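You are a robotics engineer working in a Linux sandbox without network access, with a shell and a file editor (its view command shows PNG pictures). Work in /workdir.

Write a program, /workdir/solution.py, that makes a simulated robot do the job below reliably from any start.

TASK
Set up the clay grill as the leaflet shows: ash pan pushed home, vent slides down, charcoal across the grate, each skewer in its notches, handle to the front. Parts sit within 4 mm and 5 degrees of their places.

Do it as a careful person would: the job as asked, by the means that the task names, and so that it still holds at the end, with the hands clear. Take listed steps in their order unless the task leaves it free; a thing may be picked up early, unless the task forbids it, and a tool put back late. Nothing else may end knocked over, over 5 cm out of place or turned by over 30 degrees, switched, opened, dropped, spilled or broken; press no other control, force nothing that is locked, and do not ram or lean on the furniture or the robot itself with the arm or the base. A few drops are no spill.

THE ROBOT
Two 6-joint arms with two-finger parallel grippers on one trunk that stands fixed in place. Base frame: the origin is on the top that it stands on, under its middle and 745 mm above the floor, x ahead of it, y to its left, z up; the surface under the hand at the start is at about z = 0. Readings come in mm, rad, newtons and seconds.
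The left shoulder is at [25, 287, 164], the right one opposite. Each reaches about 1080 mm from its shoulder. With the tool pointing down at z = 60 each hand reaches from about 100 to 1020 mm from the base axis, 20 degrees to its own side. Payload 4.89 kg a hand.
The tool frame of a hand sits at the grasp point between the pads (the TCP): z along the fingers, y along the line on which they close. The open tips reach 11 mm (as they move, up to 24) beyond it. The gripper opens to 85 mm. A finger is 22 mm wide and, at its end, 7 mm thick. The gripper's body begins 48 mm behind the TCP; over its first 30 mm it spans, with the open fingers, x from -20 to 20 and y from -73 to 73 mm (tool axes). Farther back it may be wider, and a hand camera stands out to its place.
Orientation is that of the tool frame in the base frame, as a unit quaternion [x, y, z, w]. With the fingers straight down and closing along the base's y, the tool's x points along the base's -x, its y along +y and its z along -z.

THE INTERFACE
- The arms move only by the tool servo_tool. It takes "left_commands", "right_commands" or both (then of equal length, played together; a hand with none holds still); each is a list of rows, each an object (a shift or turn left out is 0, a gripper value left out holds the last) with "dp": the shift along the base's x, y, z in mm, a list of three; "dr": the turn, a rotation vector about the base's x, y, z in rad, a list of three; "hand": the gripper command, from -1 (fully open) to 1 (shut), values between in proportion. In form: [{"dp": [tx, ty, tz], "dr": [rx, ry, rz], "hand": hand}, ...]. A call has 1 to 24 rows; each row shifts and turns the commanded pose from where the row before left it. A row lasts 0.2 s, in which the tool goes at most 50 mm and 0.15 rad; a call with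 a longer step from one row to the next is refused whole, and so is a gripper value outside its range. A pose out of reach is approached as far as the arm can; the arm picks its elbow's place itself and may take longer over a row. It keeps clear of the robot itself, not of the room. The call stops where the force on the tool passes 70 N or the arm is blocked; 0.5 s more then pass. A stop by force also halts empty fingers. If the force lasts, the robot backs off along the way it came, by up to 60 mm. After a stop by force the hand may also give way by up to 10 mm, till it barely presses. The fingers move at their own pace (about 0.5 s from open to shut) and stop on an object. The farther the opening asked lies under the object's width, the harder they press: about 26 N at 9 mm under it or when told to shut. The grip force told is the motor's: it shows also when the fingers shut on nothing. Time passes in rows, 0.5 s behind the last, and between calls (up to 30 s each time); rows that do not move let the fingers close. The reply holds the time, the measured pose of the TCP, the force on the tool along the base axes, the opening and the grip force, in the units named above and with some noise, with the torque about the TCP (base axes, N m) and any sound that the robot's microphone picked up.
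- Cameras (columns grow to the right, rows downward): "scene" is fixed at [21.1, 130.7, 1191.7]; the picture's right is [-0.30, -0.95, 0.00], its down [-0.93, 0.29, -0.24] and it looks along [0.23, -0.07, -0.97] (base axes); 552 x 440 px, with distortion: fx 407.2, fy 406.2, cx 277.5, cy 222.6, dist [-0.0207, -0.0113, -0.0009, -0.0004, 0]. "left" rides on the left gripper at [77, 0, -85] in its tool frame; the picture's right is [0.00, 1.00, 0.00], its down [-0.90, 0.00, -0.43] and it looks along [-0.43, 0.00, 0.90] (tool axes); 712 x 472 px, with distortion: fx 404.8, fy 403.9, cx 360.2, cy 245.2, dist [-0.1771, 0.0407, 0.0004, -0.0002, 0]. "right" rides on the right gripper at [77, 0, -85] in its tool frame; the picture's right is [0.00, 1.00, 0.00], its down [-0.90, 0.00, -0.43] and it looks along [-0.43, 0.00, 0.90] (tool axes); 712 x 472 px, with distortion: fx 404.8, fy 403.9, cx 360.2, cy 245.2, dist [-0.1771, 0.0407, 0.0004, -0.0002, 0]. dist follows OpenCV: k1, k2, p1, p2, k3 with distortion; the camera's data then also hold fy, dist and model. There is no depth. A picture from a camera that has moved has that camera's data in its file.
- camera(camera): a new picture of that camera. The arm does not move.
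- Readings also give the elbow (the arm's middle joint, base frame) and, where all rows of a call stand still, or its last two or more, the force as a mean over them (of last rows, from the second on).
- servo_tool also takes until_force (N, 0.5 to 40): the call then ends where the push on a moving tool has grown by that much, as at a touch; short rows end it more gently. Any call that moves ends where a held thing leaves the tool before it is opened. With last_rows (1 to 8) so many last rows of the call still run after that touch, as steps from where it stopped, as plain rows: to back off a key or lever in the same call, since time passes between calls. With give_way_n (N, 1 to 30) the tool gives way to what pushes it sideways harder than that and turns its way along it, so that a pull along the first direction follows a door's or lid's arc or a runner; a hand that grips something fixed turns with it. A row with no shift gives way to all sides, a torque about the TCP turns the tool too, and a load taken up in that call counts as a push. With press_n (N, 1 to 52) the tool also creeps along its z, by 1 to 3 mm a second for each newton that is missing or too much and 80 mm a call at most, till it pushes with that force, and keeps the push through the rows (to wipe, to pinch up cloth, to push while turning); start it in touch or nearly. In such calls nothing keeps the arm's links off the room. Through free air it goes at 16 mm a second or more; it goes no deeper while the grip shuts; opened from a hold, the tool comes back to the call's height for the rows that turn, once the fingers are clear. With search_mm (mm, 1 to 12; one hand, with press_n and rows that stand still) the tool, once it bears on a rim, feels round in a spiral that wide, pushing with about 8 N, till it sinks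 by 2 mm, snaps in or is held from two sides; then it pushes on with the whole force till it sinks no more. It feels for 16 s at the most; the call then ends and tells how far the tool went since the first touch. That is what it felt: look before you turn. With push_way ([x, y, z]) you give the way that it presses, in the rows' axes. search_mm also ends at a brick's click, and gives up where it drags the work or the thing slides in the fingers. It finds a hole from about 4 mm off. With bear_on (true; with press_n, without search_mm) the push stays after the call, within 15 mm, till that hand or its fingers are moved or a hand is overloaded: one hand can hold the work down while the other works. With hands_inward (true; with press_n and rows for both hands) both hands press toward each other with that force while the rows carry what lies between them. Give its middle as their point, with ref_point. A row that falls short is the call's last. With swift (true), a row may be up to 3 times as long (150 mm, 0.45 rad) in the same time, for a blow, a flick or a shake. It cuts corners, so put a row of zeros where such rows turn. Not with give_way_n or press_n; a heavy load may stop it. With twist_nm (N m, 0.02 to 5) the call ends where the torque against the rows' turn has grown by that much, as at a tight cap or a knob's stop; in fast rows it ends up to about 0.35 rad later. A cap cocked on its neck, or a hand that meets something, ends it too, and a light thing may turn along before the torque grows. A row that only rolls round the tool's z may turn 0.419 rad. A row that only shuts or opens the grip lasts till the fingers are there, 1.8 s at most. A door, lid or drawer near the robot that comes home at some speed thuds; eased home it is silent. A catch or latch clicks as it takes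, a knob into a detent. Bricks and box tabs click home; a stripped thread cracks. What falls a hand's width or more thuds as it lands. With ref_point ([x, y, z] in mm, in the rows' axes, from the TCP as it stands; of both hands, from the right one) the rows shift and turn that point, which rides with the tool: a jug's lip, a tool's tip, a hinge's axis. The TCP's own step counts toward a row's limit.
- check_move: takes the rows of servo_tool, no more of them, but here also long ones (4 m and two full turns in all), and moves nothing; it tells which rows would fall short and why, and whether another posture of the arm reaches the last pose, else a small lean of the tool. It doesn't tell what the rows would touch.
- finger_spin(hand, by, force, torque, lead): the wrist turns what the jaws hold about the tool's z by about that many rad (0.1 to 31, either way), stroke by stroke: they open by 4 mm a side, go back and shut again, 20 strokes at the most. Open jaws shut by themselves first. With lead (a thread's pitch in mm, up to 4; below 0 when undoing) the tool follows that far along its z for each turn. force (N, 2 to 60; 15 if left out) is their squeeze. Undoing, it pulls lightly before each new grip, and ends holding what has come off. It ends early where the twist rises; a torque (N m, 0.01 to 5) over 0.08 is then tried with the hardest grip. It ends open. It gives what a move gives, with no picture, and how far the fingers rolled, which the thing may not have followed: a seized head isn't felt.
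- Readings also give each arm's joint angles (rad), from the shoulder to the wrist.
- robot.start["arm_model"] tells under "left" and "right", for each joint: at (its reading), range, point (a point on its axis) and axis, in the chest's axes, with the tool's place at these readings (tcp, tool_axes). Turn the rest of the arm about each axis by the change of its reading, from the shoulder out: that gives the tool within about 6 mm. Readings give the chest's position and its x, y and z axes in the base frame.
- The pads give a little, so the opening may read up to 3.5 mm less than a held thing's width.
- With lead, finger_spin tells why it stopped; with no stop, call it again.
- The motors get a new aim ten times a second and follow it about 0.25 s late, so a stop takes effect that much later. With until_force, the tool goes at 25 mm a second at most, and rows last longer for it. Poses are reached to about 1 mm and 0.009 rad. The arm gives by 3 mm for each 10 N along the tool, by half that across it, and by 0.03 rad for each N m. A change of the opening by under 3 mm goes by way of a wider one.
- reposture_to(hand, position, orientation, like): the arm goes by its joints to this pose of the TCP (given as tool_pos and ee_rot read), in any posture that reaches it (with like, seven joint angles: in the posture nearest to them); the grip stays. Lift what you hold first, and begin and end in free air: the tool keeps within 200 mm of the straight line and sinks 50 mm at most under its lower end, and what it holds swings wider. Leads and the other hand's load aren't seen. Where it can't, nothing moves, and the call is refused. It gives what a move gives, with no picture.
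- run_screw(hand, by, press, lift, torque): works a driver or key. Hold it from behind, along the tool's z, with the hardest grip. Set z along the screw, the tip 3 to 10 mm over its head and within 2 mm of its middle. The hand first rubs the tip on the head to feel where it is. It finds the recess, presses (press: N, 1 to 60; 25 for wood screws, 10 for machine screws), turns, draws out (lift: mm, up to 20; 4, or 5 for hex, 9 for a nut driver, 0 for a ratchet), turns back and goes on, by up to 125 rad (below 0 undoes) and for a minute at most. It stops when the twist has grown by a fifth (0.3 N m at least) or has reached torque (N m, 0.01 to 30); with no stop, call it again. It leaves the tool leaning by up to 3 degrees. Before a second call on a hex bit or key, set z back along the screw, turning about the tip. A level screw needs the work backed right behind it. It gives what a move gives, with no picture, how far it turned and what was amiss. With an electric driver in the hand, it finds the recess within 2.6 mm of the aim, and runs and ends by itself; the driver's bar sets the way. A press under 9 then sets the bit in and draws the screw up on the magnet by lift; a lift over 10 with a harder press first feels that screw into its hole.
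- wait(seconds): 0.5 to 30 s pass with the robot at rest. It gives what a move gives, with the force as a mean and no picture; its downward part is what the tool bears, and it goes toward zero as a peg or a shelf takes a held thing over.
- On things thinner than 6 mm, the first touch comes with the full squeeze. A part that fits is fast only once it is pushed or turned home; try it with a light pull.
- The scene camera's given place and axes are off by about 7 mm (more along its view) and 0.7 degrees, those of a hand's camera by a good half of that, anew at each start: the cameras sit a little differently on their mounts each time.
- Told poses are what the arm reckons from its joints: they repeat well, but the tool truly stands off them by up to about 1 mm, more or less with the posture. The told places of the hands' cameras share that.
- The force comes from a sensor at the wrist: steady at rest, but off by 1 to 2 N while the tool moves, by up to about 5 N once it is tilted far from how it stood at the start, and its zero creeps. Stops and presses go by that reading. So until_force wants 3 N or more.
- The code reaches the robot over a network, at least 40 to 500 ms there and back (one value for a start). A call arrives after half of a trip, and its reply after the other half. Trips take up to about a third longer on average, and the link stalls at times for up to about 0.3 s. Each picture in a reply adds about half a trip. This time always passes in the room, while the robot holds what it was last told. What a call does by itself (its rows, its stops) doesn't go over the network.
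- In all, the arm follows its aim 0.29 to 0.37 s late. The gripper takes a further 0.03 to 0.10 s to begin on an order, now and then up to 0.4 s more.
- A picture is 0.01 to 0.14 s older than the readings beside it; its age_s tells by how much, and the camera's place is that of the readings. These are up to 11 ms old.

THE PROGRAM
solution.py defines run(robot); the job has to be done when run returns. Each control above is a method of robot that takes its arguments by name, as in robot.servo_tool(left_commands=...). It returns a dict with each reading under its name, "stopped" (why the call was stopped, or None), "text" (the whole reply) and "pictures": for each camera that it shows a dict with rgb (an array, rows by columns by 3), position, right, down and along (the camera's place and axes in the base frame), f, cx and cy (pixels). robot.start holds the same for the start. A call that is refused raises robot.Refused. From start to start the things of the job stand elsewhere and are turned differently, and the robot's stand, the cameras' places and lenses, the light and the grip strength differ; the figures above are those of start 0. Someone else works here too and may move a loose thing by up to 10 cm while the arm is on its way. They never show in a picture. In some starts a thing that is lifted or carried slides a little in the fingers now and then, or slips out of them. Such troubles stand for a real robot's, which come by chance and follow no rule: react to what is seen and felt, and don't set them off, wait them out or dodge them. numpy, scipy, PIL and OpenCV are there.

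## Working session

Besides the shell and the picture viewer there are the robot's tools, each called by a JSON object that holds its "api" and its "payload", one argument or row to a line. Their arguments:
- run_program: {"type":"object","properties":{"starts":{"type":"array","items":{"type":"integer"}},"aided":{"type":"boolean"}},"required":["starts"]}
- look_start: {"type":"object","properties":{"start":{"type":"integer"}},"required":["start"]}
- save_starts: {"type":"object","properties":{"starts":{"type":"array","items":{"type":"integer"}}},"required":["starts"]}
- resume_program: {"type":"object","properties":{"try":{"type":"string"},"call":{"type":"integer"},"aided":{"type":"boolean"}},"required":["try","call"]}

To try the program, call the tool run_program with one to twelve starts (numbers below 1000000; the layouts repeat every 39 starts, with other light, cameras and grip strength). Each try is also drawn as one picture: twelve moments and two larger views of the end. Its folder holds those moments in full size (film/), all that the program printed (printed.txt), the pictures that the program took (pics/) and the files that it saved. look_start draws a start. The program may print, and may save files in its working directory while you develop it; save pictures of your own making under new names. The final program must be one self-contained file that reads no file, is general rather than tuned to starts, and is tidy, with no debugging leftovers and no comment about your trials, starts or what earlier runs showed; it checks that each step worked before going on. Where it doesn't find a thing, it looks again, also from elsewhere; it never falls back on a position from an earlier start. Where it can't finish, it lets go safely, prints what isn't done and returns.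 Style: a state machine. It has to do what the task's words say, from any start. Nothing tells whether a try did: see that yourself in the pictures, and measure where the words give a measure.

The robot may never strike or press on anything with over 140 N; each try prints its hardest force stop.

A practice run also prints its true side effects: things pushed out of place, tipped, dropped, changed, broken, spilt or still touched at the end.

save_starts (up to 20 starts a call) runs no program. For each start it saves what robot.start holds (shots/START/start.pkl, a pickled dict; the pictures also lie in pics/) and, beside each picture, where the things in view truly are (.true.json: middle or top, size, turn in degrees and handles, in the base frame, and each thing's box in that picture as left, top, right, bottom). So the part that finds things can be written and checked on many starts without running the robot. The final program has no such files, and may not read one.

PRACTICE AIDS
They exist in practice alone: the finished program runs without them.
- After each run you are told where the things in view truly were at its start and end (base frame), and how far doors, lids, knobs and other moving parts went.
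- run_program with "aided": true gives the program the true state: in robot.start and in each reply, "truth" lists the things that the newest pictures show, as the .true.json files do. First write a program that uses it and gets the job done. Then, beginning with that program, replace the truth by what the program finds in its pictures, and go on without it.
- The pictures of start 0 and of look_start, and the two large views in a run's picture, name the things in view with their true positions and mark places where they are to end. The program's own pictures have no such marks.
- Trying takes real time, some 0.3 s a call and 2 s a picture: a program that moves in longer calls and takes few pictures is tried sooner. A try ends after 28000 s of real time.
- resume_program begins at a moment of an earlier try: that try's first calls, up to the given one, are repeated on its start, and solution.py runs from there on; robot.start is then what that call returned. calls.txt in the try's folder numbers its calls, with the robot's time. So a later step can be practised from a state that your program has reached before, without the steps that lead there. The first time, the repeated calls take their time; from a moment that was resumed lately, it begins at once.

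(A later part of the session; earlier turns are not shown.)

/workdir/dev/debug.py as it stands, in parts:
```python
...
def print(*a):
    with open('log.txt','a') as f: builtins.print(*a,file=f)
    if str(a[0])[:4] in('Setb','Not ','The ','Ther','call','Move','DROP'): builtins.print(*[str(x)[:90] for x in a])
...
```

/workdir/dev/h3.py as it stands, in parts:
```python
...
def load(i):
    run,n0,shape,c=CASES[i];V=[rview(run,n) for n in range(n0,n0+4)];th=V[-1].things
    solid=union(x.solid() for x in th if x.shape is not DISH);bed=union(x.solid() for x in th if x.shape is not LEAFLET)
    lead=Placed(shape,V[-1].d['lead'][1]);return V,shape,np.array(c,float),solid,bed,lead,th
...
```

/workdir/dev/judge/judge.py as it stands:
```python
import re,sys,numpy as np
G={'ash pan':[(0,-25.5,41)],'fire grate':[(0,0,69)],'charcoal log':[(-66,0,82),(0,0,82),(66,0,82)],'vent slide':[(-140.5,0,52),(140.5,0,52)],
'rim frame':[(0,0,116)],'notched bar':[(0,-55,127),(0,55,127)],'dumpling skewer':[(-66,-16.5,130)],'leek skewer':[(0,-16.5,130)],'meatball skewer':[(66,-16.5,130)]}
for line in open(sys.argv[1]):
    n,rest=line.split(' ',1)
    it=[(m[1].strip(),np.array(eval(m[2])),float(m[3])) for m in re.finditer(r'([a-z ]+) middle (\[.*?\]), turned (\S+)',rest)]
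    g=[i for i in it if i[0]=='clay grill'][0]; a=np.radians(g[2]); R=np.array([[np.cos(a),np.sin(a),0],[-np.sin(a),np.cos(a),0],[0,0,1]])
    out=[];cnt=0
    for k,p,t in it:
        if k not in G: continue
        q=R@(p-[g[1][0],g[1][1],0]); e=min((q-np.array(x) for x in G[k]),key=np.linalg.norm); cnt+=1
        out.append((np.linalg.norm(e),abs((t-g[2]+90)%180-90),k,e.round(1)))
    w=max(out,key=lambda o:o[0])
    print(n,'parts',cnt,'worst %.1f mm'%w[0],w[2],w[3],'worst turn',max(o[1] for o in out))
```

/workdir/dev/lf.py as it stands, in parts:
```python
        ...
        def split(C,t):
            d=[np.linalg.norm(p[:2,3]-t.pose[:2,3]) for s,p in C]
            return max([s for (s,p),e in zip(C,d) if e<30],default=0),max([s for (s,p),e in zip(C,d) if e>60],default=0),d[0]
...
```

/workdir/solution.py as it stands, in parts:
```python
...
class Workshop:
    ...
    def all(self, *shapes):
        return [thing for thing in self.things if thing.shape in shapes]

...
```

{"api": "run_program", "payload": {
  "starts": [176,177,178,179,180,181,182,183,184,185,186,190]
}}

```text
start 176: the program ran to its end; ended at 921 s after 468 calls; force stops 0; side effects: none; picture: runs/068_start176/film.png
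truly, at the start (base frame, mm): clay grill middle [484.0, 49.0, 58.0], turned -87.0 degrees; ash pan middle [280.0, 83.0, 15.0], turned 72.0 degrees; fire grate middle [221.0, 321.0, 11.0], turned -106.0 degrees; charcoal log middle [239.0, -197.0, 18.0], turned 18.0 degrees; charcoal log middle [109.0, -294.0, 18.0], turned -135.0 degrees; charcoal log middle [403.0, -459.0, 18.0], turned 174.0 degrees; vent slide middle [380.0, -131.0, 22.0], turned 128.0 degrees; vent slide middle [505.0, -165.0, 22.0], turned 80.0 degrees; rim frame middle [437.0, 360.0, 13.0], turned -82.0 degrees; notched bar middle [573.0, 350.0, 8.0], turned -89.0 degrees; notched bar middle [697.0, -165.0, 8.0], turned 88.0 degrees; dumpling skewer middle [425.0, -315.0, 18.0], turned -90.0 degrees; leek skewer middle [425.0, -367.0, 16.0], turned -90.0 degrees; meatball skewer middle [425.0, -263.0, 18.0], turned -90.0 degrees; square dish middle [427.0, -315.0, 6.0], turned -90.0 degrees; leaflet middle [699.0, 280.0, 133.0], turned -90.0 degrees
truly, at the end (base frame, mm): clay grill middle [484.0, 49.0, 58.0], turned -87.0 degrees; ash pan middle [459.0, 47.0, 41.0], turned -87.0 degrees; fire grate middle [484.0, 50.0, 69.0], turned -87.0 degrees; charcoal log middle [479.0, 115.0, 82.0], turned 94.0 degrees; charcoal log middle [481.0, 50.0, 82.0], turned -87.0 degrees; charcoal log middle [488.0, -15.0, 82.0], turned -87.0 degrees; vent slide middle [476.0, 190.0, 52.0], turned 93.0 degrees; vent slide middle [493.0, -92.0, 52.0], turned -87.0 degrees; rim frame middle [485.0, 49.0, 116.0], turned -86.0 degrees; notched bar middle [431.0, 45.0, 127.0], turned -86.0 degrees; notched bar middle [540.0, 53.0, 127.0], turned 93.0 degrees; dumpling skewer middle [464.0, 114.0, 130.0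], turned -86.0 degrees; leek skewer middle [467.0, 48.0, 130.0], turned -86.0 degrees; meatball skewer middle [472.0, -17.0, 130.0], turned -86.0 degrees
Setback: the ash pan is not where it was seen
Setback: the right hand stopped before the log: the arm fell short
Setback: the right hand stopped before the log: the arm fell short
Setback: the right hand stopped on its way: stopped in row 8 (right hand): the held thing left the tool; the commanded pose is now the measured one
The grill is set up.

start 177: the program ran to its end; ended at 738 s after 395 calls; force stops 0; side effects: none; picture: runs/068_start177/film.png
truly, at the start (base frame, mm): clay grill middle [487.0, 45.0, 58.0], turned -96.0 degrees; ash pan middle [294.0, 30.0, 15.0], turned -101.0 degrees; fire grate middle [241.0, 253.0, 11.0], turned -109.0 degrees; charcoal log middle [218.0, -114.0, 18.0], turned -107.0 degrees; charcoal log middle [281.0, -265.0, 18.0], turned -76.0 degrees; charcoal log middle [223.0, -347.0, 18.0], turned 74.0 degrees; vent slide middle [374.0, -144.0, 22.0], turned -77.0 degrees; vent slide middle [488.0, -195.0, 22.0], turned 85.0 degrees; rim frame middle [438.0, 340.0, 13.0], turned -91.0 degrees; notched bar middle [551.0, 359.0, 8.0], turned -82.0 degrees; notched bar middle [650.0, -302.0, 8.0], turned 105.0 degrees; dumpling skewer middle [464.0, -358.0, 18.0], turned -88.0 degrees; leek skewer middle [466.0, -410.0, 16.0], turned -88.0 degrees; meatball skewer middle [461.0, -306.0, 18.0], turned -88.0 degrees; leaflet middle [688.0, 255.0, 133.0], turned -90.0 degrees; square dish middle [465.0, -358.0, 6.0], turned -88.0 degrees
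truly, at the end (base frame, mm): clay grill middle [487.0, 45.0, 58.0], turned -96.0 degrees; ash pan middle [462.0, 47.0, 41.0], turned -96.0 degrees; fire grate middle [487.0, 45.0, 69.0], turned -96.0 degrees; charcoal log middle [493.0, 111.0, 82.0], turned -95.0 degrees; charcoal log middle [481.0, -20.0, 82.0], turned -95.0 degrees; charcoal log middle [488.0, 45.0, 82.0], turned 85.0 degrees; vent slide middle [474.0, -95.0, 52.0], turned -96.0 degrees; rim frame middle [488.0, 45.0, 116.0], turned -96.0 degrees; notched bar middle [543.0, 39.0, 127.0], turned -96.0 degrees; notched bar middle [434.0, 50.0, 127.0], turned 84.0 degrees; dumpling skewer middle [478.0, 112.0, 130.0], turned -95.0 degrees; leek skewer middle [470.0, 47.0, 130.0], turned -96.0 degrees; meatball skewer middle [464.0, -19.0, 130.0], turned -95.0 degrees
Setback: the ash pan is not where it was seen
The grill is set up.

start 178: the program ran to its end; ended at 775 s after 378 calls; force stops 0; side effects: none; picture: runs/068_start178/film.png
truly, at the start (base frame, mm): clay grill middle [416.0, 87.0, 58.0], turned -91.0 degrees; ash pan middle [230.0, 74.0, 15.0], turned -91.0 degrees; fire grate middle [212.0, 429.0, 11.0], turned -97.0 degrees; charcoal log middle [193.0, 238.0, 18.0], turned -129.0 degrees; charcoal log middle [48.0, -207.0, 18.0], turned -175.0 degrees; charcoal log middle [126.0, -143.0, 18.0], turned 2.0 degrees; vent slide middle [258.0, -81.0, 22.0], turned 28.0 degrees; vent slide middle [445.0, -124.0, 22.0], turned -58.0 degrees; rim frame middle [384.0, 418.0, 13.0], turned -95.0 degrees; notched bar middle [503.0, 370.0, 8.0], turned -89.0 degrees; notched bar middle [698.0, -184.0, 8.0], turned 88.0 degrees; dumpling skewer middle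 [365.0, -264.0, 18.0], turned -88.0 degrees; leek skewer middle [370.0, -395.0, 11.0], turned 56.0 degrees; meatball skewer middle [363.0, -212.0, 18.0], turned -88.0 degrees; leaflet middle [626.0, 286.0, 133.0], turned -90.0 degrees; square dish middle [366.0, -264.0, 6.0], turned -88.0 degrees
truly, at the end (base frame, mm): clay grill middle [416.0, 87.0, 58.0], turned -91.0 degrees; ash pan middle [391.0, 87.0, 41.0], turned -91.0 degrees; fire grate middle [415.0, 87.0, 69.0], turned -91.0 degrees; charcoal log middle [416.0, 21.0, 82.0], turned -91.0 degrees; charcoal log middle [418.0, 87.0, 82.0], turned 89.0 degrees; charcoal log middle [416.0, 153.0, 82.0], turned 89.0 degrees; vent slide middle [420.0, 227.0, 52.0], turned 89.0 degrees; vent slide middle [414.0, -54.0, 52.0], turned -91.0 degrees; rim frame middle [416.0, 86.0, 116.0], turned -91.0 degrees; notched bar middle [362.0, 86.0, 127.0], turned -91.0 degrees; notched bar middle [471.0, 85.0, 127.0], turned 89.0 degrees; dumpling skewer middle [402.0, 152.0, 130.0], turned -91.0 degrees; leek skewer middle [400.0, 86.0, 130.0], turned -91.0 degrees; meatball skewer middle [399.0, 20.0, 130.0], turned -91.0 degrees
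The grill is set up.

start 179: the program ran to its end; ended at 866 s after 395 calls; force stops 0; side effects: none; picture: runs/068_start179/film.png
truly, at the start (base frame, mm): clay grill middle [452.0, -38.0, 58.0], turned -92.0 degrees; ash pan middle [282.0, -3.0, 15.0], turned -94.0 degrees; fire grate middle [269.0, 384.0, 11.0], turned 80.0 degrees; charcoal log middle [279.0, -145.0, 18.0], turned -57.0 degrees; charcoal log middle [169.0, -221.0, 18.0], turned 173.0 degrees; charcoal log middle [263.0, -389.0, 18.0], turned -84.0 degrees; vent slide middle [327.0, -231.0, 22.0], turned -57.0 degrees; vent slide middle [434.0, -215.0, 22.0], turned 107.0 degrees; rim frame middle [436.0, 301.0, 13.0], turned -90.0 degrees; notched bar middle [568.0, 255.0, 8.0], turned -86.0 degrees; notched bar middle [635.0, -165.0, 8.0], turned -110.0 degrees; dumpling skewer middle [426.0, -365.0, 18.0], turned -90.0 degrees; leek skewer middle [441.0, -498.0, 11.0], turned 42.0 degrees; meatball skewer middle [426.0, -313.0, 18.0], turned -90.0 degrees; square dish middle [427.0, -365.0, 6.0], turned -90.0 degrees; leaflet middle [696.0, 250.0, 133.0], turned -89.0 degrees
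truly, at the end (base frame, mm): clay grill middle [452.0, -38.0, 58.0], turned -92.0 degrees; ash pan middle [427.0, -37.0, 41.0], turned -92.0 degrees; fire grate middle [452.0, -37.0, 69.0], turned 88.0 degrees; charcoal log middle [454.0, 29.0, 82.0], turned -92.0 degrees; charcoal log middle [453.0, -37.0, 82.0], turned 88.0 degrees; charcoal log middle [451.0, -102.0, 82.0], turned -92.0 degrees; vent slide middle [457.0, 103.0, 52.0], turned 88.0 degrees; vent slide middle [448.0, -179.0, 52.0], turned -92.0 degrees; rim frame middle [453.0, -37.0, 116.0], turned -92.0 degrees; notched bar middle [399.0, -35.0, 127.0], turned -92.0 degrees; notched bar middle [508.0, -38.0, 127.0], turned -92.0 degrees; dumpling skewer middle [437.0, 29.0, 130.0], turned -92.0 degrees; leek skewer middle [435.0, -36.0, 130.0], turned -92.0 degrees; meatball skewer middle [432.0, -102.0, 130.0], turned -92.0 degrees
The grill is set up.

start 180: the program ran to its end; ended at 770 s after 387 calls; force stops 0; side effects: none; picture: runs/068_start180/film.png
truly, at the start (base frame, mm): clay grill middle [463.0, 69.0, 58.0], turned -88.0 degrees; ash pan middle [265.0, 128.0, 15.0], turned -109.0 degrees; fire grate middle [267.0, 363.0, 11.0], turned -87.0 degrees; charcoal log middle [230.0, -58.0, 18.0], turned -108.0 degrees; charcoal log middle [172.0, -147.0, 18.0], turned 120.0 degrees; charcoal log middle [175.0, -327.0, 18.0], turned -94.0 degrees; vent slide middle [328.0, -145.0, 22.0], turned -110.0 degrees; vent slide middle [333.0, -70.0, 22.0], turned 81.0 degrees; rim frame middle [440.0, 423.0, 13.0], turned -83.0 degrees; notched bar middle [555.0, 355.0, 8.0], turned -90.0 degrees; notched bar middle [599.0, -73.0, 8.0], turned 72.0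 degrees; dumpling skewer middle [397.0, -304.0, 18.0], turned -62.0 degrees; leek skewer middle [415.0, -362.0, 16.0], turned -72.0 degrees; meatball skewer middle [372.0, -259.0, 18.0], turned -62.0 degrees; square dish middle [398.0, -304.0, 6.0], turned -62.0 degrees; leaflet middle [691.0, 344.0, 133.0], turned -91.0 degrees
truly, at the end (base frame, mm): clay grill middle [463.0, 69.0, 58.0], turned -88.0 degrees; ash pan middle [438.0, 68.0, 41.0], turned -88.0 degrees; fire grate middle [463.0, 69.0, 69.0], turned -88.0 degrees; charcoal log middle [463.0, 137.0, 82.0], turned -89.0 degrees; charcoal log middle [466.0, 3.0, 82.0], turned 91.0 degrees; charcoal log middle [463.0, 68.0, 82.0], turned -89.0 degrees; vent slide middle [468.0, -72.0, 52.0], turned -88.0 degrees; vent slide middle [459.0, 209.0, 52.0], turned 92.0 degrees; rim frame middle [463.0, 69.0, 116.0], turned -88.0 degrees; notched bar middle [518.0, 70.0, 127.0], turned -88.0 degrees; notched bar middle [409.0, 67.0, 127.0], turned 92.0 degrees; dumpling skewer middle [445.0, 134.0, 130.0], turned -89.0 degrees; leek skewer middle [448.0, 68.0, 130.0], turned -88.0 degrees; meatball skewer middle [449.0, 3.0, 130.0], turned -88.0 degrees
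The grill is set up.

start 181: the program ran to its end; ended at 710 s after 370 calls; force stops 0; side effects: none; picture: runs/068_start181/film.png
truly, at the start (base frame, mm): clay grill middle [504.0, 28.0, 58.0], turned -93.0 degrees; ash pan middle [304.0, 22.0, 15.0], turned -118.0 degrees; fire grate middle [275.0, 255.0, 11.0], turned -105.0 degrees; charcoal log middle [240.0, -133.0, 18.0], turned -89.0 degrees; charcoal log middle [475.0, -460.0, 18.0], turned 105.0 degrees; charcoal log middle [257.0, -418.0, 18.0], turned 169.0 degrees; vent slide middle [346.0, -143.0, 22.0], turned -161.0 degrees; vent slide middle [488.0, -192.0, 22.0], turned 112.0 degrees; rim frame middle [446.0, 324.0, 13.0], turned -91.0 degrees; notched bar middle [563.0, 337.0, 8.0], turned -85.0 degrees; notched bar middle [653.0, -276.0, 8.0], turned -39.0 degrees; dumpling skewer middle [426.0, -315.0, 18.0], turned -90.0 degrees; leek skewer middle [440.0, -368.0, 16.0], turned -96.0 degrees; meatball skewer middle [426.0, -263.0, 18.0], turned -90.0 degrees; leaflet middle [699.0, 280.0, 133.0], turned -90.0 degrees; square dish middle [427.0, -315.0, 6.0], turned -90.0 degrees
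truly, at the end (base frame, mm): clay grill middle [505.0, 28.0, 58.0], turned -93.0 degrees; ash pan middle [479.0, 28.0, 41.0], turned -93.0 degrees; fire grate middle [505.0, 28.0, 69.0], turned -93.0 degrees; charcoal log middle [510.0, 95.0, 82.0], turned -93.0 degrees; charcoal log middle [502.0, -37.0, 82.0], turned 87.0 degrees; charcoal log middle [503.0, 29.0, 82.0], turned 87.0 degrees; vent slide middle [498.0, -113.0, 52.0], turned -93.0 degrees; rim frame middle [506.0, 27.0, 116.0], turned -93.0 degrees; notched bar middle [560.0, 25.0, 127.0], turned -93.0 degrees; notched bar middle [451.0, 30.0, 127.0], turned -93.0 degrees; dumpling skewer middle [490.0, 95.0, 130.0], turned -93.0 degrees; leek skewer middle [487.0, 29.0, 130.0], turned -93.0 degrees; meatball skewer middle [484.0, -38.0, 130.0], turned -93.0 degrees
The grill is set up.

start 182: the program ran to its end; ended at 889 s after 423 calls; force stops 0; side effects: none; picture: runs/068_start182/film.png
truly, at the start (base frame, mm): clay grill middle [460.0, -69.0, 58.0], turned -88.0 degrees; ash pan middle [269.0, -39.0, 15.0], turned -19.0 degrees; fire grate middle [180.0, 202.0, 11.0], turned -115.0 degrees; charcoal log middle [293.0, -224.0, 18.0], turned 13.0 degrees; charcoal log middle [207.0, -387.0, 18.0], turned 39.0 degrees; charcoal log middle [204.0, -273.0, 18.0], turned 138.0 degrees; vent slide middle [369.0, -250.0, 22.0], turned -94.0 degrees; vent slide middle [500.0, -272.0, 22.0], turned 64.0 degrees; rim frame middle [433.0, 237.0, 13.0], turned -78.0 degrees; notched bar middle [555.0, 309.0, 8.0], turned 92.0 degrees; notched bar middle [630.0, -196.0, 8.0], turned -95.0 degrees; dumpling skewer middle [433.0, -423.0, 18.0], turned -90.0 degrees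; leek skewer middle [434.0, -475.0, 16.0], turned -90.0 degrees; meatball skewer middle [433.0, -371.0, 18.0], turned -90.0 degrees; leaflet middle [692.0, 174.0, 133.0], turned -90.0 degrees; square dish middle [435.0, -423.0, 6.0], turned -90.0 degrees
truly, at the end (base frame, mm): clay grill middle [460.0, -69.0, 58.0], turned -88.0 degrees; ash pan middle [434.0, -70.0, 41.0], turned -88.0 degrees; fire grate middle [460.0, -68.0, 69.0], turned -88.0 degrees; charcoal log middle [457.0, -2.0, 82.0], turned 92.0 degrees; charcoal log middle [460.0, -67.0, 82.0], turned 92.0 degrees; charcoal log middle [463.0, -134.0, 82.0], turned 92.0 degrees; vent slide middle [465.0, -210.0, 52.0], turned -88.0 degrees; rim frame middle [459.0, -69.0, 116.0], turned -88.0 degrees; notched bar middle [405.0, -72.0, 127.0], turned 92.0 degrees; notched bar middle [514.0, -68.0, 127.0], turned -88.0 degrees; dumpling skewer middle [441.0, -6.0, 130.0], turned -88.0 degrees; leek skewer middle [441.0, -71.0, 130.0], turned -88.0 degrees; meatball skewer middle [445.0, -136.0, 130.0], turned -88.0 degrees; pine panel middle [406.0, 650.0, 78.0], turned -90.0 degrees; maple panel middle [355.0, 650.0, 78.0], turned -90.0 degrees; pine panel middle [450.0, 650.0, 78.0], turned -90.0 degrees
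Setback: the vent slide is not where it was seen
The grill is set up.

start 183: the program ran to its end; ended at 778 s after 424 calls; force stops 0; side effects: none; picture: runs/068_start183/film.png
truly, at the start (base frame, mm): clay grill middle [469.0, 43.0, 58.0], turned -82.0 degrees; ash pan middle [267.0, 19.0, 15.0], turned -85.0 degrees; fire grate middle [182.0, 242.0, 11.0], turned -106.0 degrees; charcoal log middle [306.0, -128.0, 18.0], turned -3.0 degrees; charcoal log middle [226.0, -201.0, 18.0], turned -145.0 degrees; charcoal log middle [202.0, -343.0, 18.0], turned -56.0 degrees; vent slide middle [369.0, -207.0, 22.0], turned -87.0 degrees; vent slide middle [476.0, -141.0, 22.0], turned 76.0 degrees; rim frame middle [448.0, 363.0, 13.0], turned -94.0 degrees; notched bar middle [561.0, 379.0, 8.0], turned -92.0 degrees; notched bar middle [683.0, -229.0, 8.0], turned 43.0 degrees; dumpling skewer middle [410.0, -336.0, 18.0], turned -84.0 degrees; leek skewer middle [415.0, -387.0, 16.0], turned -84.0 degrees; meatball skewer middle [404.0, -284.0, 18.0], turned -84.0 degrees; leaflet middle [695.0, 336.0, 133.0], turned -91.0 degrees; square dish middle [411.0, -335.0, 6.0], turned -84.0 degrees
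truly, at the end (base frame, mm): clay grill middle [469.0, 43.0, 58.0], turned -82.0 degrees; ash pan middle [444.0, 39.0, 41.0], turned -82.0 degrees; fire grate middle [469.0, 43.0, 69.0], turned -81.0 degrees; charcoal log middle [478.0, -23.0, 82.0], turned -82.0 degrees; charcoal log middle [460.0, 108.0, 82.0], turned -82.0 degrees; charcoal log middle [471.0, 43.0, 82.0], turned -81.0 degrees; vent slide middle [490.0, -96.0, 52.0], turned -82.0 degrees; rim frame middle [470.0, 42.0, 116.0], turned -82.0 degrees; notched bar middle [415.0, 35.0, 127.0], turned -81.0 degrees; notched bar middle [524.0, 51.0, 127.0], turned 98.0 degrees; dumpling skewer middle [443.0, 106.0, 130.0], turned -82.0 degrees; leek skewer middle [451.0, 40.0, 130.0], turned -82.0 degrees; meatball skewer middle [462.0, -24.0, 130.0], turned -82.0 degrees
Setback: the ash pan is not where it was seen
The grill is set up.

start 184: the program ran to its end; ended at 742 s after 371 calls; force stops 0; side effects: none; picture: runs/068_start184/film.png
truly, at the start (base frame, mm): clay grill middle [484.0, 81.0, 58.0], turned -83.0 degrees; ash pan middle [258.0, 122.0, 15.0], turned -59.0 degrees; fire grate middle [258.0, 396.0, 11.0], turned -65.0 degrees; charcoal log middle [133.0, -66.0, 18.0], turned -163.0 degrees; charcoal log middle [219.0, -195.0, 18.0], turned -103.0 degrees; charcoal log middle [257.0, -50.0, 18.0], turned 69.0 degrees; vent slide middle [389.0, -138.0, 22.0], turned -90.0 degrees; vent slide middle [359.0, -48.0, 22.0], turned 93.0 degrees; rim frame middle [445.0, 391.0, 13.0], turned -86.0 degrees; notched bar middle [562.0, 372.0, 8.0], turned -88.0 degrees; notched bar middle [671.0, -144.0, 8.0], turned -62.0 degrees; dumpling skewer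 middle [452.0, -263.0, 18.0], turned -89.0 degrees; leek skewer middle [473.0, -385.0, 12.0], turned 157.0 degrees; meatball skewer middle [451.0, -211.0, 18.0], turned -89.0 degrees; square dish middle [453.0, -263.0, 6.0], turned -89.0 degrees; leaflet middle [691.0, 318.0, 133.0], turned -91.0 degrees
truly, at the end (base frame, mm): clay grill middle [484.0, 81.0, 58.0], turned -83.0 degrees; ash pan middle [459.0, 79.0, 41.0], turned -83.0 degrees; fire grate middle [485.0, 81.0, 69.0], turned -83.0 degrees; charcoal log middle [490.0, 16.0, 82.0], turned -83.0 degrees; charcoal log middle [485.0, 81.0, 82.0], turned -84.0 degrees; charcoal log middle [477.0, 146.0, 82.0], turned 96.0 degrees; vent slide middle [502.0, -59.0, 52.0], turned -83.0 degrees; vent slide middle [468.0, 221.0, 52.0], turned 97.0 degrees; rim frame middle [485.0, 81.0, 116.0], turned -83.0 degrees; notched bar middle [539.0, 87.0, 127.0], turned -83.0 degrees; notched bar middle [431.0, 75.0, 127.0], turned -83.0 degrees; dumpling skewer middle [460.0, 144.0, 130.0], turned -83.0 degrees; leek skewer middle [466.0, 79.0, 130.0], turned -83.0 degrees; meatball skewer middle [476.0, 13.0, 130.0], turned -83.0 degrees
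The grill is set up.

start 185: the program ran to its end; ended at 839 s after 467 calls; force stops 0; side effects: none; picture: runs/068_start185/film.png
truly, at the start (base frame, mm): clay grill middle [479.0, -287.0, 58.0], turned -89.0 degrees; ash pan middle [273.0, -270.0, 15.0], turned -104.0 degrees; fire grate middle [256.0, -44.0, 11.0], turned -102.0 degrees; charcoal log middle [241.0, -431.0, 18.0], turned -157.0 degrees; charcoal log middle [123.0, -540.0, 18.0], turned 134.0 degrees; charcoal log middle [204.0, -678.0, 18.0], turned -89.0 degrees; vent slide middle [330.0, -447.0, 22.0], turned -60.0 degrees; vent slide middle [432.0, -477.0, 22.0], turned 117.0 degrees; rim frame middle [425.0, 61.0, 13.0], turned -91.0 degrees; notched bar middle [551.0, 143.0, 8.0], turned 90.0 degrees; notched bar middle [666.0, -385.0, 8.0], turned -73.0 degrees; dumpling skewer middle [421.0, -609.0, 18.0], turned -85.0 degrees; leek skewer middle [438.0, -712.0, 12.0], turned -134.0 degrees; meatball skewer middle [417.0, -557.0, 18.0], turned -85.0 degrees; leaflet middle [699.0, -20.0, 133.0], turned -90.0 degrees
truly, at the end (base frame, mm): clay grill middle [479.0, -287.0, 58.0], turned -89.0 degrees; ash pan middle [454.0, -288.0, 41.0], turned -89.0 degrees; fire grate middle [480.0, -287.0, 69.0], turned -89.0 degrees; charcoal log middle [482.0, -353.0, 82.0], turned -88.0 degrees; charcoal log middle [479.0, -287.0, 82.0], turned -88.0 degrees; charcoal log middle [477.0, -221.0, 82.0], turned 91.0 degrees; vent slide middle [477.0, -146.0, 52.0], turned 91.0 degrees; vent slide middle [482.0, -427.0, 52.0], turned -89.0 degrees; rim frame middle [479.0, -287.0, 116.0], turned -89.0 degrees; notched bar middle [424.0, -288.0, 127.0],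 turned 91.0 degrees; notched bar middle [534.0, -286.0, 127.0], turned -89.0 degrees; dumpling skewer middle [461.0, -221.0, 130.0], turned -89.0 degrees; leek skewer middle [461.0, -287.0, 130.0], turned -89.0 degrees; meatball skewer middle [464.0, -353.0, 130.0], turned -89.0 degrees; pine panel middle [407.0, 450.0, 78.0], turned -90.0 degrees; maple panel middle [355.0, 450.0, 78.0], turned -90.0 degrees
Setback: the vent slide is not where it was seen
Setback: the vent slide is not where it was seen
The grill is set up.

start 186: the program ran to its end; ended at 873 s after 447 calls; force stops 0; side effects: none; picture: runs/068_start186/film.png
truly, at the start (base frame, mm): clay grill middle [458.0, -91.0, 58.0], turned -89.0 degrees; ash pan middle [277.0, -57.0, 15.0], turned -91.0 degrees; fire grate middle [152.0, 155.0, 11.0], turned -104.0 degrees; charcoal log middle [257.0, -215.0, 18.0], turned 94.0 degrees; charcoal log middle [266.0, -321.0, 18.0], turned -124.0 degrees; charcoal log middle [244.0, -527.0, 18.0], turned 69.0 degrees; vent slide middle [358.0, -269.0, 22.0], turned -104.0 degrees; vent slide middle [500.0, -275.0, 22.0], turned 90.0 degrees; rim frame middle [327.0, 217.0, 13.0], turned -93.0 degrees; notched bar middle [454.0, 248.0, 8.0], turned -97.0 degrees; notched bar middle [655.0, -353.0, 8.0], turned -120.0 degrees; dumpling skewer middle [442.0, -431.0, 18.0], turned -109.0 degrees; leek skewer middle [425.0, -480.0, 16.0], turned -109.0 degrees; meatball skewer middle [459.0, -382.0, 18.0], turned -109.0 degrees; leaflet middle [681.0, 165.0, 133.0], turned -90.0 degrees; square dish middle [444.0, -432.0, 6.0], turned -109.0 degrees
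truly, at the end (base frame, mm): clay grill middle [459.0, -92.0, 58.0], turned -89.0 degrees; ash pan middle [433.0, -93.0, 41.0], turned -89.0 degrees; fire grate middle [458.0, -91.0, 69.0], turned -89.0 degrees; charcoal log middle [459.0, -25.0, 82.0], turned 91.0 degrees; charcoal log middle [461.0, -157.0, 82.0], turned -88.0 degrees; charcoal log middle [459.0, -90.0, 82.0], turned 91.0 degrees; vent slide middle [461.0, -232.0, 52.0], turned -89.0 degrees; rim frame middle [459.0, -92.0, 116.0], turned -89.0 degrees; notched bar middle [405.0, -93.0, 127.0], turned -89.0 degrees; notched bar middle [514.0, -92.0, 127.0], turned -90.0 degrees; dumpling skewer middle [442.0, -27.0, 130.0], turned -89.0 degrees; leek skewer middle [441.0, -93.0, 130.0], turned -89.0 degrees; meatball skewer middle [442.0, -159.0, 130.0], turned -89.0 degrees; pine panel middle [406.0, 650.0, 78.0], turned -90.0 degrees; maple panel middle [355.0, 650.0, 78.0], turned -90.0 degrees; pine panel middle [450.0, 650.0, 78.0], turned -90.0 degrees
Setback: the notched bar is not where it was seen
Setback: the right hand stopped on its way: stopped in row 3 (right hand): the held thing left the tool; the commanded pose is now the measured one
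The grill is set up.

start 190: the program ran to its end; ended at 882 s after 477 calls; force stops 0; side effects: none; picture: runs/068_start190/film.png
truly, at the start (base frame, mm): clay grill middle [475.0, -260.0, 58.0], turned -92.0 degrees; ash pan middle [251.0, -240.0, 15.0], turned -67.0 degrees; fire grate middle [248.0, 34.0, 11.0], turned -70.0 degrees; charcoal log middle [216.0, -405.0, 18.0], turned -8.0 degrees; charcoal log middle [161.0, -550.0, 18.0], turned -171.0 degrees; charcoal log middle [153.0, -675.0, 18.0], turned 50.0 degrees; vent slide middle [382.0, -484.0, 22.0], turned -81.0 degrees; vent slide middle [453.0, -450.0, 22.0], turned -140.0 degrees; rim frame middle [439.0, 49.0, 13.0], turned -92.0 degrees; notched bar middle [541.0, 39.0, 8.0], turned -93.0 degrees; notched bar middle [586.0, -466.0, 8.0], turned 97.0 degrees; dumpling skewer middle [424.0, -657.0, 18.0], turned -85.0 degrees; leek skewer middle [429.0, -709.0, 16.0], turned -85.0 degrees; meatball skewer middle [420.0, -606.0, 18.0], turned -85.0 degrees; leaflet middle [692.0, 8.0, 133.0], turned -92.0 degrees
truly, at the end (base frame, mm): clay grill middle [475.0, -260.0, 58.0], turned -92.0 degrees; ash pan middle [450.0, -260.0, 41.0], turned -92.0 degrees; fire grate middle [475.0, -260.0, 69.0], turned -92.0 degrees; charcoal log middle [477.0, -260.0, 82.0], turned -92.0 degrees; charcoal log middle [473.0, -326.0, 82.0], turned -91.0 degrees; charcoal log middle [479.0, -195.0, 82.0], turned -92.0 degrees; vent slide middle [481.0, -119.0, 52.0], turned 88.0 degrees; vent slide middle [469.0, -401.0, 52.0], turned -92.0 degrees; rim frame middle [475.0, -260.0, 116.0], turned -92.0 degrees; notched bar middle [530.0, -263.0, 127.0], turned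 -92.0 degrees; notched bar middle [421.0, -259.0, 127.0], turned 88.0 degrees; dumpling skewer middle [461.0, -195.0, 130.0], turned -92.0 degrees; leek skewer middle [457.0, -261.0, 130.0], turned -92.0 degrees; meatball skewer middle [456.0, -327.0, 130.0], turned -92.0 degrees; pine panel middle [406.0, 450.0, 78.0], turned -90.0 degrees; maple panel middle [355.0, 450.0, 78.0], turned -90.0 degrees
Setback: the log is no longer held as it was taken
Setback: the log is not where it was seen
Setback: the meatball skewer is not where it was seen
The grill is set up.
```

```bash
cd /workdir; cd dev/judge; cat > b068.py <<'EOF'
import numpy as np
# grill; pan; grate; logs; slides; frame; bars; dumpling; leek; meatball  (x y z turn)
R={176:"484 49 58 -87;459 47 41 -87;484 50 69 -87;479 115 82 94,481 50 82 -87,488 -15 82 -87;476 190 52 93,493 -92 52 -87;485 49 116 -86;431 45 127 -86,540 53 127 93;464 114 130 -86;467 48 130 -86;472 -17 130 -86",
177:"487 45 58 -96;462 47 41 -96;487 45 69 -96;493 111 82 -95,481 -20 82 -95,488 45 82 85;474 -95 52 -96;488 45 116 -96;543 39 127 -96,434 50 127 84;478 112 130 -95;470 47 130 -96;464 -19 130 -95",
178:"416 87 58 -91;391 87 41 -91;415 87 69 -91;416 21 82 -91,418 87 82 89,416 153 82 89;420 227 52 89,414 -54 52 -91;416 86 116 -91;362 86 127 -91,471 85 127 89;402 152 130 -91;400 86 130 -91;399 20 130 -91",
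179:"452 -38 58 -92;427 -37 41 -92;452 -37 69 88;454 29 82 -92,453 -37 82 88,451 -102 82 -92;457 103 52 88,448 -179 52 -92;453 -37 116 -92;399 -35 127 -92,508 -38 127 -92;437 29 130 -92;435 -36 130 -92;432 -102 130 -92",
180:"463 69 58 -88;438 68 41 -88;463 69 69 -88;463 137 82 -89,466 3 82 91,463 68 82 -89;468 -72 52 -88,459 209 52 92;463 69 116 -88;518 70 127 -88,409 67 127 92;445 134 130 -89;448 68 130 -88;449 3 130 -88",
181:"505 28 58 -93;479 28 41 -93;505 28 69 -93;510 95 82 -93,502 -37 82 87,503 29 82 87;498 -113 52 -93;506 27 116 -93;560 25 127 -93,451 30 127 -93;490 95 130 -93;487 29 130 -93;484 -38 130 -93",
182:"460 -69 58 -88;434 -70 41 -88;460 -68 69 -88;457 -2 82 92,460 -67 82 92,463 -134 82 92;465 -210 52 -88;459 -69 116 -88;405 -72 127 92,514 -68 127 -88;441 -6 130 -88;441 -71 130 -88;445 -136 130 -88",
183:"469 43 58 -82;444 39 41 -82;469 43 69 -81;478 -23 82 -82,460 108 82 -82,471 43 82 -81;490 -96 52 -82;470 42 116 -82;415 35 127 -81,524 51 127 98;443 106 130 -82;451 40 130 -82;462 -24 130 -82",
184:"484 81 58 -83;459 79 41 -83;485 81 69 -83;490 16 82 -83,485 81 82 -84,477 146 82 96;502 -59 52 -83,468 221 52 97;485 81 116 -83;539 87 127 -83,431 75 127 -83;460 144 130 -83;466 79 130 -83;476 13 130 -83",
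185:"479 -287 58 -89;454 -288 41 -89;480 -287 69 -89;482 -353 82 -88,479 -287 82 -88,477 -221 82 91;477 -146 52 91,482 -427 52 -89;479 -287 116 -89;424 -288 127 91,534 -286 127 -89;461 -221 130 -89;461 -287 130 -89;464 -353 130 -89",
186:"459 -92 58 -89;433 -93 41 -89;458 -91 69 -89;459 -25 82 91,461 -157 82 -88,459 -90 82 91;461 -232 52 -89;459 -92 116 -89;405 -93 127 -89,514 -92 127 -90;442 -27 130 -89;441 -93 130 -89;442 -159 130 -89",
190:"475 -260 58 -92;450 -260 41 -92;475 -260 69 -92;477 -260 82 -92,473 -326 82 -91,479 -195 82 -92;481 -119 52 88,469 -401 52 -92;475 -260 116 -92;530 -263 127 -92,421 -259 127 88;461 -195 130 -92;457 -261 130 -92;456 -327 130 -92"}
N=['clay grill','ash pan','fire grate','charcoal log','vent slide','rim frame','notched bar','dumpling skewer','leek skewer','meatball skewer']
if __name__=='__main__':
  with open('b068.txt','w') as f:
    for n,s in R.items():
        f.write(f'{n} '+'; '.join(f"{k} middle {[float(v) for v in e.split()[:3]]}, turned {e.split()[3]} degrees" for k,g in zip(N,s.split(';')) for e in g.split(','))+'\n')
EOF
python3 b068.py; python3 judge.py b068.txt; cd ..; python3 - <<'EOF'
import sys,glob,json,os;sys.path.insert(0,'judge')
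from b068 import R
import numpy as np,cv2
ims=[]
for n in (177,181,182,183,186):
    x,y,_,yaw=map(float,R[n].split(';')[0].split());a=np.radians(yaw);X=np.array([np.cos(a),np.sin(a),0]);Y=np.array([-np.sin(a),np.cos(a),0])
    T=np.array([x,y,0]);c0=T-140.5*X+[0,0,52];best=None
    for f in sorted(glob.glob(f'../runs/068_start{n}/pics/*.json')):
        c=json.load(open(f));d=np.array(c['position'])-c0
        Rm=np.array([c['right'],c['down'],c['along']]);q=Rm@-d
        if 'scene' not in f and q[2]>0 and (np.abs(q[:2]/q[2])<.5).all() and -d@X>.3*d[2] and np.linalg.norm(d)<420: best=(f,c,Rm)
    f,c,Rm=best;im=cv2.imread(f[:-4]+'png');im=(255*(im/np.percentile(im,99.5)).clip(0,1)**0.6).astype(np.uint8)
    P=np.array([T-135.5*X+v*Y+[0,0,z] for v in (-25,25) for z in (30,74)])
    K=np.array([[c['f'],0,c['cx']],[0,c['fy'],c['cy']],[0,0,1]]);U=cv2.projectPoints((P-c['position'])@Rm.T,np.zeros(3),np.zeros(3),K,np.array(c['dist']))[0][:,0]
    u=U.mean(0).astype(int);im=cv2.copyMakeBorder(im,90,90,90,90,0)[u[1]:u[1]+180,u[0]:u[0]+180];im=cv2.resize(im,(260,260),interpolation=cv2.INTER_CUBIC)
    cv2.putText(im,f'{n} {os.path.basename(f)[:-5]}',(4,18),0,.55,(0,255,255),2);ims.append(im)
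cv2.imwrite('a.png',np.hstack(ims))
EOF
cmp ../solution.py ../runs/068_start190/solution.py && echo same
```

```text
176 parts 13 worst 3.2 mm charcoal log [-1.2 -2.9  0. ] worst turn 1.0
177 parts 12 worst 1.9 mm notched bar [0.6 1.8 0. ] worst turn 1.0
178 parts 13 worst 2.2 mm notched bar [1.9 1.  0. ] worst turn 0.0
179 parts 13 worst 2.4 mm charcoal log [-2.   1.2  0. ] worst turn 0.0
180 parts 13 worst 3.1 mm charcoal log [-2.   2.4  0. ] worst turn 1.0
181 parts 12 worst 2.2 mm charcoal log [-0.9 -2.   0. ] worst turn 0.0
182 parts 12 worst 2.9 mm leek skewer [ 1.3 -2.6  0. ] worst turn 0.0
183 parts 12 worst 2.0 mm charcoal log [0.3 2.  0. ] worst turn 1.0
184 parts 13 worst 2.1 mm charcoal log [-0.8 -2.   0. ] worst turn 1.0
185 parts 13 worst 1.8 mm charcoal log [0.  1.8 0. ] worst turn 1.0
186 parts 12 worst 2.0 mm charcoal log [-2.  0.  0.] worst turn 1.0
190 parts 13 worst 2.2 mm leek skewer [ 1.6 -1.5  0. ] worst turn 1.0
same
```

View /workdir/dev/a.png

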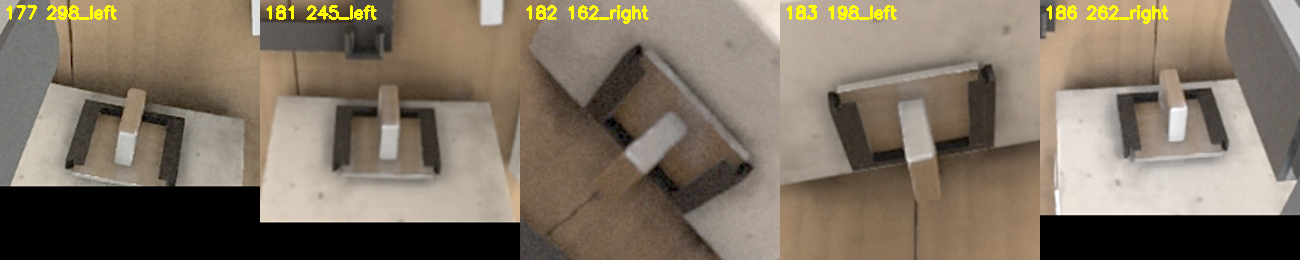

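```bash
cd /workdir; sed -n 1,28p solution.py; grep -n "^\s*# [A-Z]" solution.py | cut -c1-150; grep -c "print(" solution.py; python3 - <<'EOF'
import cv2,glob,numpy as np
ims=[cv2.resize(cv2.imread(sorted(glob.glob(f'runs/068_start{n}/film/11_*'))[0]),(320,255)) for n in (176,177,178,179,180,181,182,183,184,185,186,190)]
cv2.imwrite('dev/a.png',np.vstack([np.hstack(ims[i:i+4]) for i in (0,4,8)]))
EOF
```

```text
"""Sets up the clay grill as its leaflet shows.

The hand cameras survey the table, and each part is found by fitting its outline to the
pictures. A state machine then takes the leaflet's steps in order. For each part it plans a
grip that clears the room, looks again, grips, measures the part in the hand, seats it by
touch and checks the result. Lengths are in mm, angles in rad and poses are 4 x 4 matrices.
"""
import functools
import itertools
import math
from collections import Counter, namedtuple

import cv2
import numpy as np
from scipy.linalg import block_diag, eigh
from scipy.ndimage import maximum_filter1d, uniform_filter1d
from scipy.optimize import linprog
from scipy.spatial.transform import Rotation

# --------------------------------------------------------------------------------------- geometry

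X, Y, Z = np.eye(3)
DEG = math.pi / 180
inverse = np.linalg.inv


def shift(x=0.0, y=0.0, z=0.0):
    pose = np.eye(4)
202:# Ranges of brightness, redness and greenness, as logarithms and against the table's wood.
1480:# In the grill only the fingertips reach a log or the rim frame: enough to slide it, not to lift it.
1488:# The shut fingers beside the leaflet's left or right edge, half way up.
1494:# A toppled slide that the hand can't set quite upright is let go tipped, but so that it falls onto its foot.
1525:# The leaflet's steps in order. Places are in the grill's frame: x to the right from its front, y back.
1541:# Where nothing loose may stand while a part goes in, in the grill's frame.
4
```

View /workdir/dev/a.png

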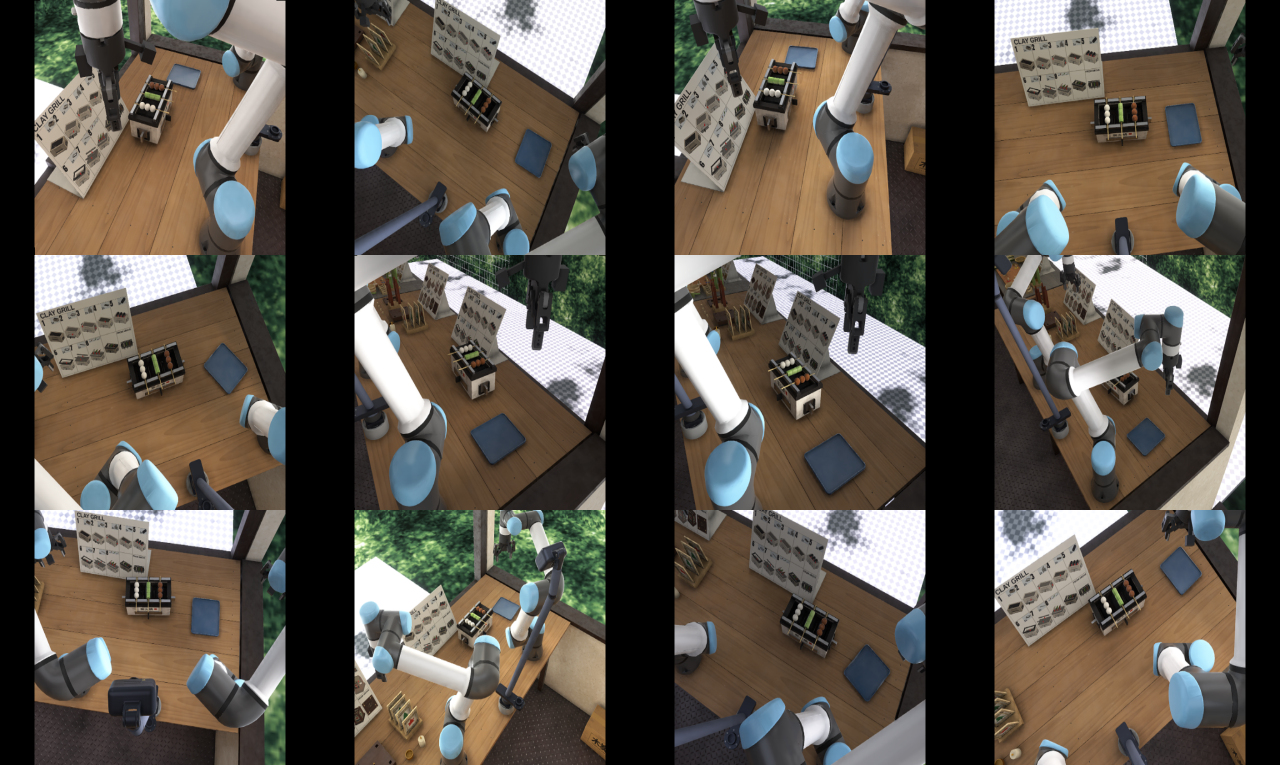

